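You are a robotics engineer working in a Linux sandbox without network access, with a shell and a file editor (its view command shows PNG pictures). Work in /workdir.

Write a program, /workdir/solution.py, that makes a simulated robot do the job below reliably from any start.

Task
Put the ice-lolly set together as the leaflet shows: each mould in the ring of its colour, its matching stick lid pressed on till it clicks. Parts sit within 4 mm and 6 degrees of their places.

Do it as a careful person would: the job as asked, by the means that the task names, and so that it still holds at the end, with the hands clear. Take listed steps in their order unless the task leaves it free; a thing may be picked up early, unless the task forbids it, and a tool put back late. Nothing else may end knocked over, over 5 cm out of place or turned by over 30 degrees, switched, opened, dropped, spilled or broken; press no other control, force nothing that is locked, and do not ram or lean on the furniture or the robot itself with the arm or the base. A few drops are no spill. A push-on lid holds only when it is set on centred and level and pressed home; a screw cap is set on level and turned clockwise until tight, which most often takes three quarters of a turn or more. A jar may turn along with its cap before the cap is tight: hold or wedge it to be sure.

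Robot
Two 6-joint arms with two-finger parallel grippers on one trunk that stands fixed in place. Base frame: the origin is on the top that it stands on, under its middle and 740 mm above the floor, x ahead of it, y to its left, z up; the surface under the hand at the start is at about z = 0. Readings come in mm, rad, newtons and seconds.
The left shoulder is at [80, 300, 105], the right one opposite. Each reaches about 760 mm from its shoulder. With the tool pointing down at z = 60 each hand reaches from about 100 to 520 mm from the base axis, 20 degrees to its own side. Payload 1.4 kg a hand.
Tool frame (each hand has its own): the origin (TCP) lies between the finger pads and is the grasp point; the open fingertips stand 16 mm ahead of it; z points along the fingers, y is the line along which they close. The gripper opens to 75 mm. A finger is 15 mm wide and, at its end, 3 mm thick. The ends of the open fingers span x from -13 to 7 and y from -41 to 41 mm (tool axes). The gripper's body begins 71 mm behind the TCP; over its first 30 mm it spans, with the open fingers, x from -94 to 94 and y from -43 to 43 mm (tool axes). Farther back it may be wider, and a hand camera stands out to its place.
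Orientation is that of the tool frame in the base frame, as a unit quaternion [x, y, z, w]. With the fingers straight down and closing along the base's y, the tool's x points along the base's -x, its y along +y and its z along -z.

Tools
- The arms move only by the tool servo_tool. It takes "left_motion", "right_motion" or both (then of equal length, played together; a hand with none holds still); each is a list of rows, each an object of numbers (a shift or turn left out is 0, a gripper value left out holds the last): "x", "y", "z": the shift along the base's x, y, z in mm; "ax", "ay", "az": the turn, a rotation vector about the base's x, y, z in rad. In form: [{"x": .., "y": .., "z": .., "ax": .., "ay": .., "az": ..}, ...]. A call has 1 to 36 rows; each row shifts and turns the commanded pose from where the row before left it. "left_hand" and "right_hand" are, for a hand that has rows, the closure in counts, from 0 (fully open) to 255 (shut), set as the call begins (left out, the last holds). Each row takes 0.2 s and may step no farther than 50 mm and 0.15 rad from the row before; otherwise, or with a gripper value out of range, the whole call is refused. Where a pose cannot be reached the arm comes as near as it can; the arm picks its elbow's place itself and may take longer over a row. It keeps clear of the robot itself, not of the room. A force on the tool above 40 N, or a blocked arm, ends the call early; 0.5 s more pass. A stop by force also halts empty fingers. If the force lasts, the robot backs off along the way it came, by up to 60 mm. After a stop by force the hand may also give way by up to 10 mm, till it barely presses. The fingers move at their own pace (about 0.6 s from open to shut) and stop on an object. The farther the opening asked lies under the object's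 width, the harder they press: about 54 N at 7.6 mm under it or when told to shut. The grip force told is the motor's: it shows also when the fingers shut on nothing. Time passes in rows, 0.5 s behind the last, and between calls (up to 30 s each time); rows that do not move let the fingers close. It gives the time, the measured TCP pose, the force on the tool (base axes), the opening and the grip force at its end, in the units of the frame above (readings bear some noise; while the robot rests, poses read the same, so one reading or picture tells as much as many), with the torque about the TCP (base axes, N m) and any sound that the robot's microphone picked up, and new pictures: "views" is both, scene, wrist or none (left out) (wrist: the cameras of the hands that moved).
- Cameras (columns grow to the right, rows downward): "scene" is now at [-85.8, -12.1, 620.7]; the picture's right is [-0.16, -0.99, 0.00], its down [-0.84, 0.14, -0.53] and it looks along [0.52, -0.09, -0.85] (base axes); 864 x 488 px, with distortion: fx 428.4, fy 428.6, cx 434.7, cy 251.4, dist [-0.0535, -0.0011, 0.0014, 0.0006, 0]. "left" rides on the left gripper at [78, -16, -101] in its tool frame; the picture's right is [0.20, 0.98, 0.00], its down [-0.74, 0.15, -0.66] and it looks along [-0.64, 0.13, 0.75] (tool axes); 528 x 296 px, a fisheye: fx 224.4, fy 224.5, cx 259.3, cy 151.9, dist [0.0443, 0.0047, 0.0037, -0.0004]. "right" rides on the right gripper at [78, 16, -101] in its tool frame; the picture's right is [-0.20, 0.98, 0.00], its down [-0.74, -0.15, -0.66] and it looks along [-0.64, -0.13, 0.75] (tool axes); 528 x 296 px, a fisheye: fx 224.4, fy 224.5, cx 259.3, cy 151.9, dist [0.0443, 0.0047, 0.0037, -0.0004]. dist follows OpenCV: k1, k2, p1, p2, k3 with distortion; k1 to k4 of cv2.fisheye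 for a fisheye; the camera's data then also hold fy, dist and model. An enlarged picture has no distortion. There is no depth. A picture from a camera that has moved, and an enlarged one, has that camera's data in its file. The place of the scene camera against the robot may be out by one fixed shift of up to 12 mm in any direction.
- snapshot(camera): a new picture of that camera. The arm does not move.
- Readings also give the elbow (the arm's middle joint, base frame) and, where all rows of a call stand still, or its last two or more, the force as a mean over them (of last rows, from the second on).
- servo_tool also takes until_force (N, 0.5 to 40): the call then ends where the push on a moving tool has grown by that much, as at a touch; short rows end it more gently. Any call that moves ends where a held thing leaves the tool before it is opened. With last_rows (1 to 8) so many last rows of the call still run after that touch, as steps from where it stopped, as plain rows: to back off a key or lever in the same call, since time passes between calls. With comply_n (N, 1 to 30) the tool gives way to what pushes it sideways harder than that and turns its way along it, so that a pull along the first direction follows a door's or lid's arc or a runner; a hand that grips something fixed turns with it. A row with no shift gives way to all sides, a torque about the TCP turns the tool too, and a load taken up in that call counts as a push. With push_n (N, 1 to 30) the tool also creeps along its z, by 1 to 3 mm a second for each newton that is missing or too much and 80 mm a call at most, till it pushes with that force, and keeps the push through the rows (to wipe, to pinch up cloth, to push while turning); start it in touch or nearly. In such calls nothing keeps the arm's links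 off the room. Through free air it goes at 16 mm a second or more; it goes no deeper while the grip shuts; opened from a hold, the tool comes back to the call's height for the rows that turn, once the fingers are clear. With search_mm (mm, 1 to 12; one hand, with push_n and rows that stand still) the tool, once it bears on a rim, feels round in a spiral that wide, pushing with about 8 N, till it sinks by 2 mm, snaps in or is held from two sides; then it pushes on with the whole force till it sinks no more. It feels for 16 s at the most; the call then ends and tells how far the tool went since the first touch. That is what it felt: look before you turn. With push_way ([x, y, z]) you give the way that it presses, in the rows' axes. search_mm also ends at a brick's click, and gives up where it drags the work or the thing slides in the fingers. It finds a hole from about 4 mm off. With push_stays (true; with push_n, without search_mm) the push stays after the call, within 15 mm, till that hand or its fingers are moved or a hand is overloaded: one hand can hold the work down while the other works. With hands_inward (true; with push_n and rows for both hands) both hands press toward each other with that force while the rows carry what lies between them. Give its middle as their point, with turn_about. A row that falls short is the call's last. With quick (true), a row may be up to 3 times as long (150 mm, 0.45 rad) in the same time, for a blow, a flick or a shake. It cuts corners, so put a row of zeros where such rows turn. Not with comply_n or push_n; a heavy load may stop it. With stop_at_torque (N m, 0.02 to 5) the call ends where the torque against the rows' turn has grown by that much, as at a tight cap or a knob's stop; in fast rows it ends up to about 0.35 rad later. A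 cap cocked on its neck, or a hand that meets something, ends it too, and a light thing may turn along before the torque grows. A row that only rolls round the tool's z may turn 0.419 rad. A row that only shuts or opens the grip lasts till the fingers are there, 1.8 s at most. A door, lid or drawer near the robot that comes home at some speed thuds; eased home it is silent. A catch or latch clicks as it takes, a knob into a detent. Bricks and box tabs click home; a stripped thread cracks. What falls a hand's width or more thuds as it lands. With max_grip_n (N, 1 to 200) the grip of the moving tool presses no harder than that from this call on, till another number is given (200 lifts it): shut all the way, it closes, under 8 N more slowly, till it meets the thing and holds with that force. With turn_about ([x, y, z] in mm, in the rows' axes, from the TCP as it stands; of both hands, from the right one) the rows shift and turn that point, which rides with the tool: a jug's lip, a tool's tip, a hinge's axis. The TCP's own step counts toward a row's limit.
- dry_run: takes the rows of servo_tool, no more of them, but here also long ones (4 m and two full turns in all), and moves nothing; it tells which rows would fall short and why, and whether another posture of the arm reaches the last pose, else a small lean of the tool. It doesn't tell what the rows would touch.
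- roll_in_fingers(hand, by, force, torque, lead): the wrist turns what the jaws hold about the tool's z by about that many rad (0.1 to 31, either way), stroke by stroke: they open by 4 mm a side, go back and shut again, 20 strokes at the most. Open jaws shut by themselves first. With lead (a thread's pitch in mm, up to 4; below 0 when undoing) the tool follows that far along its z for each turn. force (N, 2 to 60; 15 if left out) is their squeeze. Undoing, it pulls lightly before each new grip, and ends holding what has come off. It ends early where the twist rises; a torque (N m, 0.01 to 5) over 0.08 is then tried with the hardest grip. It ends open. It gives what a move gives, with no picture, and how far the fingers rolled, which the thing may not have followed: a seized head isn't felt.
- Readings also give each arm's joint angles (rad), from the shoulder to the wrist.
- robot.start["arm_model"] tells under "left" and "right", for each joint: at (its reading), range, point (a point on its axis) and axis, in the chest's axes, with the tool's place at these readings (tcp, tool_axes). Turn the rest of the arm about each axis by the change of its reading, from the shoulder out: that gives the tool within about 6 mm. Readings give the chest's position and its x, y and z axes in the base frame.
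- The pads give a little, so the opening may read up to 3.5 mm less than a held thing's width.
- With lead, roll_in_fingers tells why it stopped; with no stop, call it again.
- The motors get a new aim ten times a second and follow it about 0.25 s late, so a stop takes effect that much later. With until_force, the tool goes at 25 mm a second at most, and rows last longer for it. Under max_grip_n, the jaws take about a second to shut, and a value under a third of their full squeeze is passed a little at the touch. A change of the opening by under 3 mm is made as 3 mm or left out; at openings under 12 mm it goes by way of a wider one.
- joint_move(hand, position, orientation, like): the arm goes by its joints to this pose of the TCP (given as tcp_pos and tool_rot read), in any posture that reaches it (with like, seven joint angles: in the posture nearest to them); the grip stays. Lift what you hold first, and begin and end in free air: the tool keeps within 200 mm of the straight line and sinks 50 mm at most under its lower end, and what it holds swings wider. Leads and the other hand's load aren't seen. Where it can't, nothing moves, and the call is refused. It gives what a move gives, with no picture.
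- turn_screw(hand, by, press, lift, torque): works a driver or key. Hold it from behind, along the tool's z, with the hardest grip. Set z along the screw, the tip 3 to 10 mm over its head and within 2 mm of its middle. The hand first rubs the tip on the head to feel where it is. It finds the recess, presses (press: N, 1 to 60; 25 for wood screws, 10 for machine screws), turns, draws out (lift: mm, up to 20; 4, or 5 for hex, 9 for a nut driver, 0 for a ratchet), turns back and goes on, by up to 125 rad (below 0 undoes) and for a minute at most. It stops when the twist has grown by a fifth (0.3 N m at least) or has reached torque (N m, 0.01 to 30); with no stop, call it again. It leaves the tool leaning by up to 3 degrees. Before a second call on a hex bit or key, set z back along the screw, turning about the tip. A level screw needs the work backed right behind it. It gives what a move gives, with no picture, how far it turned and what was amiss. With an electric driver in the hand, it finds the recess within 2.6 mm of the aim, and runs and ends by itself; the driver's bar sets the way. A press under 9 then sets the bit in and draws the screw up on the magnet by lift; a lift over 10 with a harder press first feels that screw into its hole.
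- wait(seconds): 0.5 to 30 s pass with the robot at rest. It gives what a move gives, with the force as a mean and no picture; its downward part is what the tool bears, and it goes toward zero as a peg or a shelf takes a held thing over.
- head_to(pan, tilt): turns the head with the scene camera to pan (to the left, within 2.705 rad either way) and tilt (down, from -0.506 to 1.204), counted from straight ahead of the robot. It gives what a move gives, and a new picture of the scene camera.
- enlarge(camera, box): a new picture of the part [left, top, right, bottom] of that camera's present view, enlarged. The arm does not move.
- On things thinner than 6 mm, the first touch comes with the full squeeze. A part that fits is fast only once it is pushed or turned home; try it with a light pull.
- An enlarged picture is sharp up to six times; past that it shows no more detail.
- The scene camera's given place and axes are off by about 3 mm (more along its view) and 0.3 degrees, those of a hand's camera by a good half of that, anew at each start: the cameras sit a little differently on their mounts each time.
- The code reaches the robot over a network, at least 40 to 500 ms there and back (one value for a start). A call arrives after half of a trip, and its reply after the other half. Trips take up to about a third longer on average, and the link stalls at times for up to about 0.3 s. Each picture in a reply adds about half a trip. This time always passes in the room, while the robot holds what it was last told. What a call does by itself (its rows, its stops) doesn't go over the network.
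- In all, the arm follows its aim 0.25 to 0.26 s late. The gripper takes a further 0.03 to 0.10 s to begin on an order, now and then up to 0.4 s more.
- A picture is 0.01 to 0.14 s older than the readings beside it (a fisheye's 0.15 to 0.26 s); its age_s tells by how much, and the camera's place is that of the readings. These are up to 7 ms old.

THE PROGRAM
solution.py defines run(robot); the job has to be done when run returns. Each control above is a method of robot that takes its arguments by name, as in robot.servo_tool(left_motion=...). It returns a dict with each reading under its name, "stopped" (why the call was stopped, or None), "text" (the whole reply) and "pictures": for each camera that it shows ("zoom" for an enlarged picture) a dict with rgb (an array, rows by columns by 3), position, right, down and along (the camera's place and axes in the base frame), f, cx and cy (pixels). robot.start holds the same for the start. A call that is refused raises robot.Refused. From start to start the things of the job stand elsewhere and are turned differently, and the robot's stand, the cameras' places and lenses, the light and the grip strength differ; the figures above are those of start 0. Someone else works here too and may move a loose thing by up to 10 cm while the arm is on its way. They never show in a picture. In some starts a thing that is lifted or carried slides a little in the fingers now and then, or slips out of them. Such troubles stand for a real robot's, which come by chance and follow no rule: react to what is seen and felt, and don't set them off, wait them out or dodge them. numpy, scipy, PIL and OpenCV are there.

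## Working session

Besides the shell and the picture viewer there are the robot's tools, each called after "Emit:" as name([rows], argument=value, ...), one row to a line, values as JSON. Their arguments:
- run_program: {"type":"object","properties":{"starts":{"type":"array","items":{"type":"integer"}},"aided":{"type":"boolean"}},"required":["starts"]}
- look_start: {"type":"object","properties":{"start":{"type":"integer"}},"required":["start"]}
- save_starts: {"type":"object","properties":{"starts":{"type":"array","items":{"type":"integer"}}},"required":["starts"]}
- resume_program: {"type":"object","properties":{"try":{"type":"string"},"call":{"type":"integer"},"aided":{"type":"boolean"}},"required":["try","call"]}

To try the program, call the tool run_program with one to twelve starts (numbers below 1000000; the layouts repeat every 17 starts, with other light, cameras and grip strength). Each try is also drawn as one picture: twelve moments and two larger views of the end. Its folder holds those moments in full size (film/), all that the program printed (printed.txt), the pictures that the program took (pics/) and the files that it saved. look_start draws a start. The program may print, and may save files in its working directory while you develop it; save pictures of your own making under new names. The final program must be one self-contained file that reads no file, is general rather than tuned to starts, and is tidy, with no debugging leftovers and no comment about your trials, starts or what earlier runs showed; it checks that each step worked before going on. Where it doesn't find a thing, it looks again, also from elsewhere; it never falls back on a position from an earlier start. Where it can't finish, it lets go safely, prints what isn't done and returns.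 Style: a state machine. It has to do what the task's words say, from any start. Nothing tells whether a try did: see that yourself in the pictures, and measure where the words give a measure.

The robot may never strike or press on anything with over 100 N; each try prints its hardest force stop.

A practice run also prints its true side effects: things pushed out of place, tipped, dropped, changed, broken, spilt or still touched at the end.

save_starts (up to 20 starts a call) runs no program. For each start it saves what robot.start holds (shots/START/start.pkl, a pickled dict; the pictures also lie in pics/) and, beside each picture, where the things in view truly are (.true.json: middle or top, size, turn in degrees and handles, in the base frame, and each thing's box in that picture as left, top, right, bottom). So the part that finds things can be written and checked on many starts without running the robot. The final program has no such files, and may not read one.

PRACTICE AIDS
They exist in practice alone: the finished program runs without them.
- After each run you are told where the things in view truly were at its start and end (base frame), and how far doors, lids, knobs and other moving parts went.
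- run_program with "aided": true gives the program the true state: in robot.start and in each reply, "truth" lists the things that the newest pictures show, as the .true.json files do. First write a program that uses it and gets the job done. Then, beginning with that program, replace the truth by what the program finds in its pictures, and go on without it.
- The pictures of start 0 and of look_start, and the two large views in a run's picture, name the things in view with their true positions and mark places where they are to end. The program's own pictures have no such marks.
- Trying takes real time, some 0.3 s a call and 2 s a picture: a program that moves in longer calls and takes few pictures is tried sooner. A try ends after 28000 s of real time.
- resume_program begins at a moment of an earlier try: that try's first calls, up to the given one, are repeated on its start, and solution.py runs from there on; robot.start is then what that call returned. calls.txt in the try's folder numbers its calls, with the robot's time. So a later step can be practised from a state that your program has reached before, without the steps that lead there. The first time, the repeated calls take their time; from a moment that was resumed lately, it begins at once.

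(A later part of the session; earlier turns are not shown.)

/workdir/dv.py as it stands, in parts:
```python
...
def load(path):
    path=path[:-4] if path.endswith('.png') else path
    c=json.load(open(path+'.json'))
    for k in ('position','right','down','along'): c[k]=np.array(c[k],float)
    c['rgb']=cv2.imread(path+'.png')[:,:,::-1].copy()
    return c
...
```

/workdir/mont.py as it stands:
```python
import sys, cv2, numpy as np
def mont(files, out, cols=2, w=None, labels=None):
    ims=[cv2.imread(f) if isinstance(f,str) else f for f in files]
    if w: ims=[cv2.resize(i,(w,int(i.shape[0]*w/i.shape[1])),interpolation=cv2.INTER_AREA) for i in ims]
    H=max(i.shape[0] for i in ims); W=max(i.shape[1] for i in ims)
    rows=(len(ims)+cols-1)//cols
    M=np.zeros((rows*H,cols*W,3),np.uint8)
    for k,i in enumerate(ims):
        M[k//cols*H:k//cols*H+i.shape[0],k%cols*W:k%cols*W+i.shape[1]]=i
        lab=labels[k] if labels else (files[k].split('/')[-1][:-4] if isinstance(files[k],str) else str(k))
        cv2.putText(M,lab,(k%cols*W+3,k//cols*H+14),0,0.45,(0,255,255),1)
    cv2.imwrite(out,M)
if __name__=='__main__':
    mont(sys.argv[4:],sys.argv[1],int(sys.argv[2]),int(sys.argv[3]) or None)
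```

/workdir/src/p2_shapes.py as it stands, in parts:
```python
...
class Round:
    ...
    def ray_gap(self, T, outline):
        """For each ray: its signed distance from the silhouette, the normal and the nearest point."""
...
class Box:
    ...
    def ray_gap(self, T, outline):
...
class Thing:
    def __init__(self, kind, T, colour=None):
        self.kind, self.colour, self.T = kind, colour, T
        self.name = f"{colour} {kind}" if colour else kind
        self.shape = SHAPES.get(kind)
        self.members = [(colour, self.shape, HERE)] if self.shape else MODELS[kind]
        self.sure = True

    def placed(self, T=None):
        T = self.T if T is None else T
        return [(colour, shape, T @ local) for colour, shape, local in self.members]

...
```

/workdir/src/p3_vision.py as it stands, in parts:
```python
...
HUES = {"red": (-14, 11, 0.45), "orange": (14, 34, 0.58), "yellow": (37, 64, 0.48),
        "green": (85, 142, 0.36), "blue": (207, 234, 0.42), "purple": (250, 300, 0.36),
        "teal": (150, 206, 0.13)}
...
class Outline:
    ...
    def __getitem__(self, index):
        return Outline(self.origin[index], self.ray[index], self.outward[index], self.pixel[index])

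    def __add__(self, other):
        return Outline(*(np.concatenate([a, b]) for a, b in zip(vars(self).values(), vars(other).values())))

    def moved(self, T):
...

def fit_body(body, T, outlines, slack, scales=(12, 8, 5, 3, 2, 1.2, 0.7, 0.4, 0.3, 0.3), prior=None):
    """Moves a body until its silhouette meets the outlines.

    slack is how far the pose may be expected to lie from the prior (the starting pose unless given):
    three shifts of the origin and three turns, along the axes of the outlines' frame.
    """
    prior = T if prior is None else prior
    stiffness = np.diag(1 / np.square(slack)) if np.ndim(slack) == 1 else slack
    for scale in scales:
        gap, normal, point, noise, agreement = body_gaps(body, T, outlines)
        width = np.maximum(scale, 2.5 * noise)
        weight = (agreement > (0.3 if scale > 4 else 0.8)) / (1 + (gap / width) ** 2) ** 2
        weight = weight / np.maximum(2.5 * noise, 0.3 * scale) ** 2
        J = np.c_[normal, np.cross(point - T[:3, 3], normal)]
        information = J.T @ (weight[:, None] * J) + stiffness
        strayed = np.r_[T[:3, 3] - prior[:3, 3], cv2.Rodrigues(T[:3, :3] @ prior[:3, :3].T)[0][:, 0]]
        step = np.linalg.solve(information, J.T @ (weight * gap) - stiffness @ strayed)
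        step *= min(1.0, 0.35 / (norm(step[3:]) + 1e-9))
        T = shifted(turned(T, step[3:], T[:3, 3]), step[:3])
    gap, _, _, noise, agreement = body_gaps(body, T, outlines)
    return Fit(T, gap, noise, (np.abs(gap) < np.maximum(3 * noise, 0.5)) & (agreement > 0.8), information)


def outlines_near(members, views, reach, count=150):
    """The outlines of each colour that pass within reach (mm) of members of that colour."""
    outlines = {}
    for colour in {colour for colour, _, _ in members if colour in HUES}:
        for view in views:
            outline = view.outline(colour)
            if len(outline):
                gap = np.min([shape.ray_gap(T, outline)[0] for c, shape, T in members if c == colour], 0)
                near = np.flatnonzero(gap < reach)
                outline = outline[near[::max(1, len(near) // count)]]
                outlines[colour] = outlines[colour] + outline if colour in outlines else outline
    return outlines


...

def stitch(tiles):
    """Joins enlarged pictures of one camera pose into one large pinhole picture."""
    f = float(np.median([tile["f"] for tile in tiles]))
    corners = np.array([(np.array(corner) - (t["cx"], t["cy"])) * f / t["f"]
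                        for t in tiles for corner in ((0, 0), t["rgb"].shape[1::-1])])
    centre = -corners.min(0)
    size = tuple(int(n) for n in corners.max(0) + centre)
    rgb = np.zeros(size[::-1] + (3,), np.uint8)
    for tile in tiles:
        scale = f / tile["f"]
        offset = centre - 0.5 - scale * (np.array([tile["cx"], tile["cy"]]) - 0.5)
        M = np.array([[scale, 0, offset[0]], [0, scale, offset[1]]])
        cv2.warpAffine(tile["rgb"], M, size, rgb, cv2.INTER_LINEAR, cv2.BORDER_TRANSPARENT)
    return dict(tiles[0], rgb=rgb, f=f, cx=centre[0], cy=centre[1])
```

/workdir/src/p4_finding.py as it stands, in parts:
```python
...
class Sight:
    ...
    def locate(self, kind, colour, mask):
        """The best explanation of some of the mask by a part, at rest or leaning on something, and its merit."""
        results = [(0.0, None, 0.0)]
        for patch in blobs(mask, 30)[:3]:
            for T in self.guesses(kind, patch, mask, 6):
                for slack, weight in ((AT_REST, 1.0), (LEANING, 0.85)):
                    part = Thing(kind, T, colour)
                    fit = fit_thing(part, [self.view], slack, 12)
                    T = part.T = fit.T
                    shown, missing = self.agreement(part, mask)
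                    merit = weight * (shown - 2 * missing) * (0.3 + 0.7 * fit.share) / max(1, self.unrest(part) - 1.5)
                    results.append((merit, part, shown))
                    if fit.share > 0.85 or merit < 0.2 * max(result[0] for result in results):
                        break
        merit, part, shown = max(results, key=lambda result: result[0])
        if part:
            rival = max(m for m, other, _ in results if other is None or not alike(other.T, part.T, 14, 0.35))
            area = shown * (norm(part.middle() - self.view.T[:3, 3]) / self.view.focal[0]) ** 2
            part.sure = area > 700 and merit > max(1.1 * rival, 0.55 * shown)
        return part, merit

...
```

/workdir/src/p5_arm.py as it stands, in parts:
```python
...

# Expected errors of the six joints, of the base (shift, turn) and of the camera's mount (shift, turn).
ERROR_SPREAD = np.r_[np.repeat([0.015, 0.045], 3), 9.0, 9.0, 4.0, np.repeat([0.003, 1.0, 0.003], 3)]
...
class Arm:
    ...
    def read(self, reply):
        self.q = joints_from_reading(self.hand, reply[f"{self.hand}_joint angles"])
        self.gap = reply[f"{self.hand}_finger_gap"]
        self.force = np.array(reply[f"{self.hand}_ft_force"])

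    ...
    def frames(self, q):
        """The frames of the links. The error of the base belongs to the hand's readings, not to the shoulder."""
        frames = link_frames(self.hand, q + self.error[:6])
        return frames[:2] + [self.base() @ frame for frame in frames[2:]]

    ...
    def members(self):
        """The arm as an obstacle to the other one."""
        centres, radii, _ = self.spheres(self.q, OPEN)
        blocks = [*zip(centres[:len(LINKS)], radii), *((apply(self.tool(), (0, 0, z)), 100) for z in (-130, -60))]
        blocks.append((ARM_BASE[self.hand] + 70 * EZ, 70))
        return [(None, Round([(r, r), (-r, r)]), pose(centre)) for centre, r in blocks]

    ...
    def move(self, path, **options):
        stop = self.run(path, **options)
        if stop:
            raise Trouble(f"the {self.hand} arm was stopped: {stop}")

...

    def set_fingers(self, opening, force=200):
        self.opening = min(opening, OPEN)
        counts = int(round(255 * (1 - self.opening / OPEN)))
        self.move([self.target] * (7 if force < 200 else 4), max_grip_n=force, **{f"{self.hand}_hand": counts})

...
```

View /workdir/v/a.png

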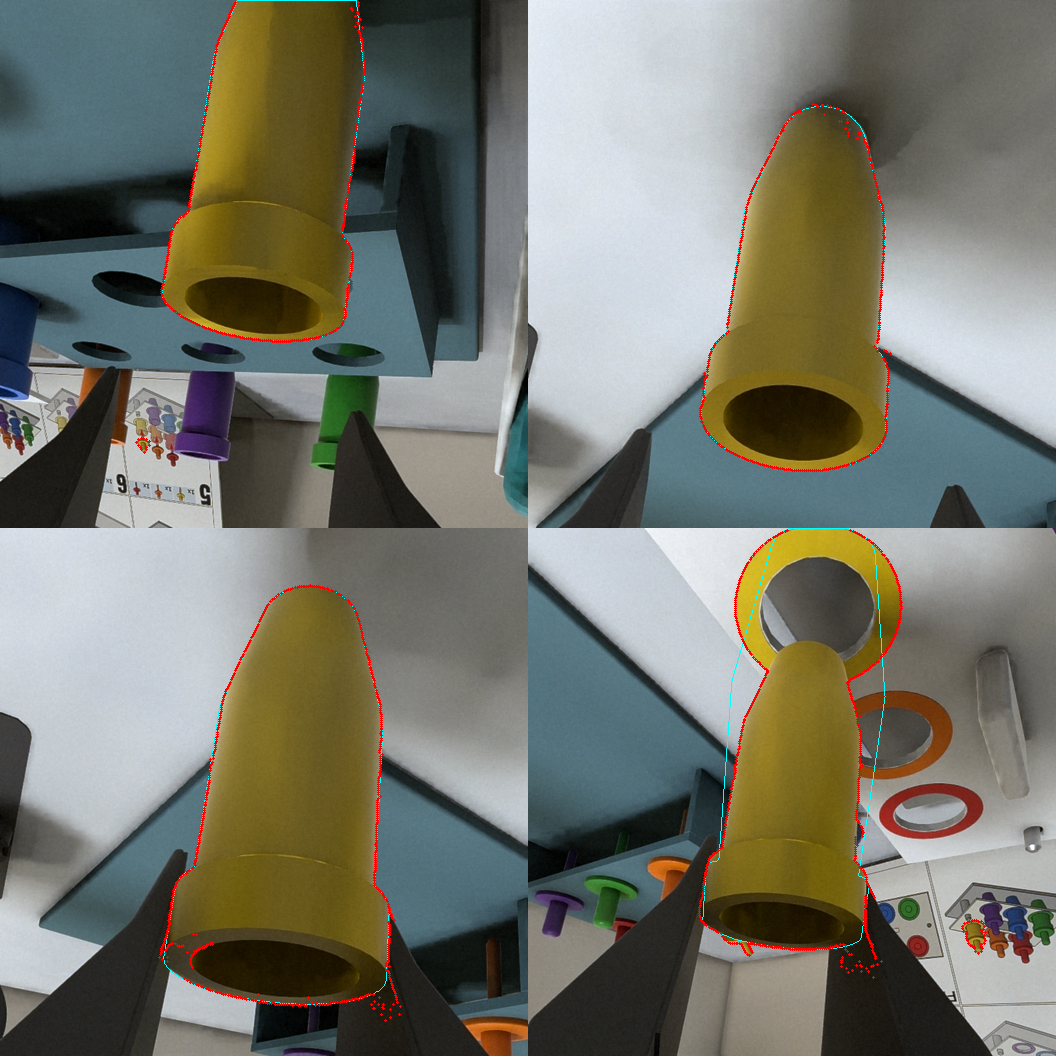

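```bash
cd /workdir && time python3 t_parts.py 2>&1 | cut -c1-330; python3 - <<'EOF'
import json
for s in range(17):
    T={}
    for cam in ('left','right','scene'):
        for o in json.load(open(f'/workdir/shots/{s}/pics/000_{cam}.true.json'))['things']: T[o['name']]=o
    st=T['steel lolly stand']; p=T['white rack plate']
    print(s,'stand',st['centre'][:2],st['yaw'],'plate',p['centre'],p['yaw'],p['tilt'],'|',' '.join(f"{n.split()[0][:2]}{'M' if 'mould' in n else 'L'}({int(o['centre'][0])},{int(o['centre'][1])},{int(o['centre'][2])})t{o['tilt']}" for n,o in T.items() if ('lolly mould' in n or 'stick lid' in n) and o['tilt']>2))
EOF
```

```text
0 t=2.2,10.1 n=12 dz=[-0.4 -0.5 -0.3] | yellow lid [ 0. -2. -0.] 3 UNSURE
1 t=2.2,9.2 n=12 dz=[-0.5 -1.1 -0.3] | yellow lid [ 0. -0. -1.] 1 UNSURE | purple lid [-0.  0. -1.] 0 UNSURE | green lid [-4.  1. -3.] -9 UNSURE
2 t=2.1,7.6 n=12 dz=[ 0.5 -0.6  0.3] | red lid [ 10. -10.  -7.] -41 UNSURE | purple lid [ 1. -1. -1.] -0 UNSURE
3 t=2.3,8.6 n=12 dz=[ 0.2  0.1 -0.1]
4 t=1.9,9.9 n=12 dz=[ 0.5 -0.2 -0.5] | yellow lid [-14.  10.   6.] 41 UNSURE
5 t=1.9,8.8 n=12 dz=[-0.  -0.4 -0.5] | orange lid [-0. -0.  0.] 0 UNSURE
6 t=2.2,9.1 n=12 dz=[-1.4  0.9  0. ]
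7 t=2.2,8.1 n=12 dz=[-0.7  0.1  0.5] | yellow lid [ 13. -11.  -6.] -41 UNSURE
8 t=2.1,8.0 n=12 dz=[-0.9  0.4 -0.9]
9 t=2.1,7.8 n=12 dz=[-0.4 -1.  -0.5] | yellow lid [ 1. -1. -2.] 0 UNSURE | purple lid [-1.  0.  2.] 13 
10 t=2.3,9.7 n=12 dz=[-1.1 -1.   0.3]
11 t=2.2,7.8 n=12 dz=[-0.   0.6 -0.1]
12 t=2.0,7.7 n=12 dz=[-0.5 -0.3 -0.3] | blue lid [ 0. -0. -0.] 1 UNSURE
13 t=2.2,8.7 n=12 dz=[-0.2 -0.2 -0.6] | yellow lid [ 0. -1. -0.] 1 UNSURE | blue mould [ 0.  0. -1.] 3 
14 t=2.1,7.7 n=12 dz=[-0.4  0.  -0.5]
15 t=2.0,9.5 n=12 dz=[-1.3 -1.3 -0.1]
16 t=2.0,8.8 n=12 dz=[-0.5 -1.1 -1.1] | red lid [ 2.  1. -1.] 1 UNSURE | purple lid [ 2.  0. -1.] -0 UNSURE
0 stand [353.0, -59.0] 92.0 plate [246.0, -367.0, 25.0] -111.0 0 | yeM(131,140,19)t86 blL(526,-132,24)t112 yeL(555,-363,24)t113 reL(441,-552,24)t112
1 stand [345.0, -80.0] -90.0 plate [214.0, -420.0, 25.0] 96.0 5 | blL(524,-21,24)t112 yeL(560,-406,24)t112 orL(550,-159,24)t112 grL(423,-470,30)t90 puL(553,-535,24)t112
2 stand [299.0, -79.0] 76.0 plate [255.0, -432.0, 25.0] 83.0 0 | blL(554,-152,17)t71 reL(552,-438,24)t112 orL(488,-110,24)t113 puL(467,-536,24)t113
3 stand [351.0, -1.0] 169.0 plate [204.0, -303.0, 25.0] -90.0 0 | blL(445,-156,24)t112 yeL(573,-418,24)t112
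4 stand [376.0, -162.0] -145.0 plate [249.0, -478.0, 25.0] 110.0 0 | blL(545,-233,24)t113 yeL(580,-459,17)t71
5 stand [373.0, -196.0] 173.0 plate [242.0, -512.0, 25.0] 167.0 0 | orM(428,-88,23)t74 reL(545,-653,24)t112 orL(514,-221,17)t71 puL(414,-651,24)t112
6 stand [329.0, 45.0] -26.0 plate [269.0, -388.0, 25.0] -80.0 0 | blL(555,-106,24)t112 reL(414,-521,24)t112 orL(517,31,24)t113 puL(404,-487,24)t112
7 stand [295.0, 58.0] -11.0 plate [278.0, -221.0, 25.0] -174.0 0 | blL(463,-30,24)t112 yeL(476,-446,24)t112 reL(318,-420,32)t126 puL(606,-534,24)t112
8 stand [361.0, 7.0] 179.0 plate [265.0, -237.0, 25.0] -93.0 0 | blM(619,269,18)t86 blL(543,-129,24)t112 reL(376,-439,24)t113 orL(450,-129,24)t112 grL(494,-485,24)t112
9 stand [303.0, -173.0] -151.0 plate [226.0, -482.0, 25.0] -87.0 0 | yeL(517,-624,23)t99 orL(352,-418,32)t112 puL(324,-690,24)t112
10 stand [381.0, -77.0] -90.0 plate [293.0, -456.0, 25.0] 95.0 0 | blM(625,216,18)t86 reL(491,-595,24)t112 orL(413,-217,24)t112 puL(507,-635,24)t112
11 stand [242.0, -74.0] -75.0 plate [244.0, -461.0, 25.0] 92.0 0 | orM(383,18,19)t86 blL(458,-150,24)t112 yeL(499,-639,24)t112 orL(321,-273,32)t112
12 stand [345.0, -80.0] -90.0 plate [256.0, -379.0, 25.0] 84.0 0 | blL(437,-198,24)t112 yeL(255,-610,24)t112 reL(704,-522,24)t112 orL(490,-110,24)t113 grL(384,-629,24)t112
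13 stand [326.0, 43.0] 178.0 plate [235.0, -321.0, 25.0] -99.0 0 | blM(315,136,25)t70 blL(498,-104,24)t112 yeL(418,-324,32)t112 orL(374,-185,32)t126 grL(357,-392,32)t112
14 stand [270.0, -52.0] -87.0 plate [222.0, -385.0, 25.0] 99.0 0 | blL(450,40,24)t112 yeL(476,-578,24)t112 reL(369,-540,24)t112 orL(444,-160,24)t112
15 stand [316.0, 36.0] 0.0 plate [295.0, -268.0, 25.0] -85.0 0 | orM(385,133,24)t72 blL(492,-16,24)t112 reL(565,-367,24)t112
16 stand [381.0, 9.0] 158.0 plate [246.0, -279.0, 25.0] 177.0 0 | reL(559,-394,24)t112 orL(373,-159,32)t112 grL(390,-373,32)t112 puL(474,-445,24)t113
real	1m36.650s
user	3m3.008s
sys	0m2.313s
```

```bash
cd /workdir && python3 - <<'EOF'
def sub(p,old,new,count=1):
    s=open(p).read()
    assert old in s,(p,old[:60])
    open(p,'w').write(s.replace(old,new,count))
def between(p,a,b,new):
    s=open(p).read(); i=s.index(a); j=s.index(b,i) if b else len(s)
    open(p,'w').write(s[:i]+new+s[j:])

p='src/p2_shapes.py'
sub(p,'''        self.sure = True
''','''        self.sure = True        # its pose has been measured
        self.seated = False     # it is in its place in the set
        self.cleared = False    # it can still be taken once the set is built
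''')

p='src/p3_vision.py'
between(p,'def outlines_near(','def stitch(','''def outlines_near(members, view, reach, rivals=(), count=150):
    """The outlines that pass within reach (mm) of members of their colour and do not belong to rival members."""
    outlines = {}
    for colour in {colour for colour, _, _ in members if colour in HUES}:
        outline = view.outline(colour)
        if len(outline):
            gap = np.min([shape.ray_gap(T, outline)[0] for c, shape, T in members if c == colour], 0)
            near = gap < reach
            for c, shape, T in rivals:
                if c == colour:
                    near &= np.abs(shape.ray_gap(T, outline)[0]) > np.minimum(np.abs(gap), 2.5)
            outlines[colour] = outline[np.flatnonzero(near)[::max(1, near.sum() // count)]]
    return outlines


def members_of(things, *without):
    return [member for thing in things if thing not in without for member in thing.placed()]


def fit_thing(thing, view, slack, reach=15.0, among=()):
    scales = [scale for scale in (20, 12, 8, 5, 3, 2, 1.2, 0.7, 0.4, 0.3, 0.3) if scale < reach]
    outlines = outlines_near(thing.placed(), view, reach, members_of(among, thing))
    return fit_body(thing.members, thing.T, outlines, slack, scales)


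''')
between(p,'    def __add__(self, other):','\n\n# ---','')
s=open(p).read().replace('self.pixel[index])\n\n\n\n','self.pixel[index])\n\n\n'); open(p,'w').write(s)
sub(p,'''0.3, 0.3), prior=None):
    """Moves a body until its silhouette meets the outlines.

    slack is how far the pose may be expected to lie from the prior (the starting pose unless given):
    three shifts of the origin and three turns, along the axes of the outlines' frame.
    """
    prior = T if prior is None else prior
    stiffness = np.diag(1 / np.square(slack)) if np.ndim(slack) == 1 else slack
''','''0.3, 0.3)):
    """Moves a body until its silhouette meets the outlines.

    slack is how far it may be expected to move: three shifts of its origin and three turns.
    """
    prior, stiffness = T, np.diag(1 / np.square(slack))
''')
p='src/p4_finding.py'
s=open(p).read().replace('[view]','view').replace('fit_thing(part, [self.view], slack, 12)','fit_thing(part, self.view, slack, 12, self.things)'); open(p,'w').write(s)
p='src/p5_arm.py'
s=open(p).read().replace('[view]','view'); open(p,'w').write(s)
sub(p,'outlines = outlines_near([(colour, shape, T)], view, 5)','outlines = outlines_near([(colour, shape, T)], view, 5, [m for m in members if m[2] is not T])')
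sub(p,'''# Expected errors''','''# How stiffly the motors hold the joints (N mm a rad).
STIFFNESS = np.array([80.0, 80.0, 80.0, 10.0, 10.0, 10.0]) * 1000
JOINT_AXES = (2, 1, 1, 1, 0, 2)

# Expected errors''')
sub(p,'''    def set_fingers(self''','''    def strain(self, q, point, force):
        """How far the joints' commands must lie beyond the joints for the tool to push with that force."""
        torques = [np.sum(np.cross(point - frame[..., :3, 3], force) * frame[..., :3, axis], -1)
                   for frame, axis in zip(self.frames(q), JOINT_AXES)]
        return np.stack(torques, -1) / STIFFNESS

    def ramp(self, lead):
        """Changes the lead of the command evenly while the tool stays where it is."""
        start, self.lead = self.lead, lead
        count = 2 + int(np.abs(lead - start).sum() / 0.06)
        self.move(list(self.target + np.linspace(start - lead, 0, count)[1:]) + [self.target] * 2)

    def set_fingers(self''')
EOF
grep -n "Outline" src/*.py | head; sed -n '/^class Outline/,/^def body_gaps/p' src/p3_vision.py
```

```text
src/p3_vision.py:153:            return Outline(*np.zeros((3, 0, 3)), np.zeros(0))
src/p3_vision.py:156:        return Outline(np.tile(self.T[:3, 3], (len(rays), 1)), rays, unit(outward), norm(outward))
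src/p3_vision.py:159:class Outline:
src/p3_vision.py:169:        return Outline(self.origin[index], self.ray[index], self.outward[index], self.pixel[index])
class Outline:
    """Rays that graze a thing: origin, direction, outward normal and the angle of one pixel."""

    def __init__(self, origin, ray, outward, pixel):
        self.origin, self.ray, self.outward, self.pixel = origin, ray, outward, pixel

    def __len__(self):
        return len(self.ray)

    def __getitem__(self, index):
        return Outline(self.origin[index], self.ray[index], self.outward[index], self.pixel[index])


# ---------------------------------------------------------------------------
# Fitting shapes to outlines
# ---------------------------------------------------------------------------

def body_gaps(body, T, outlines):
```

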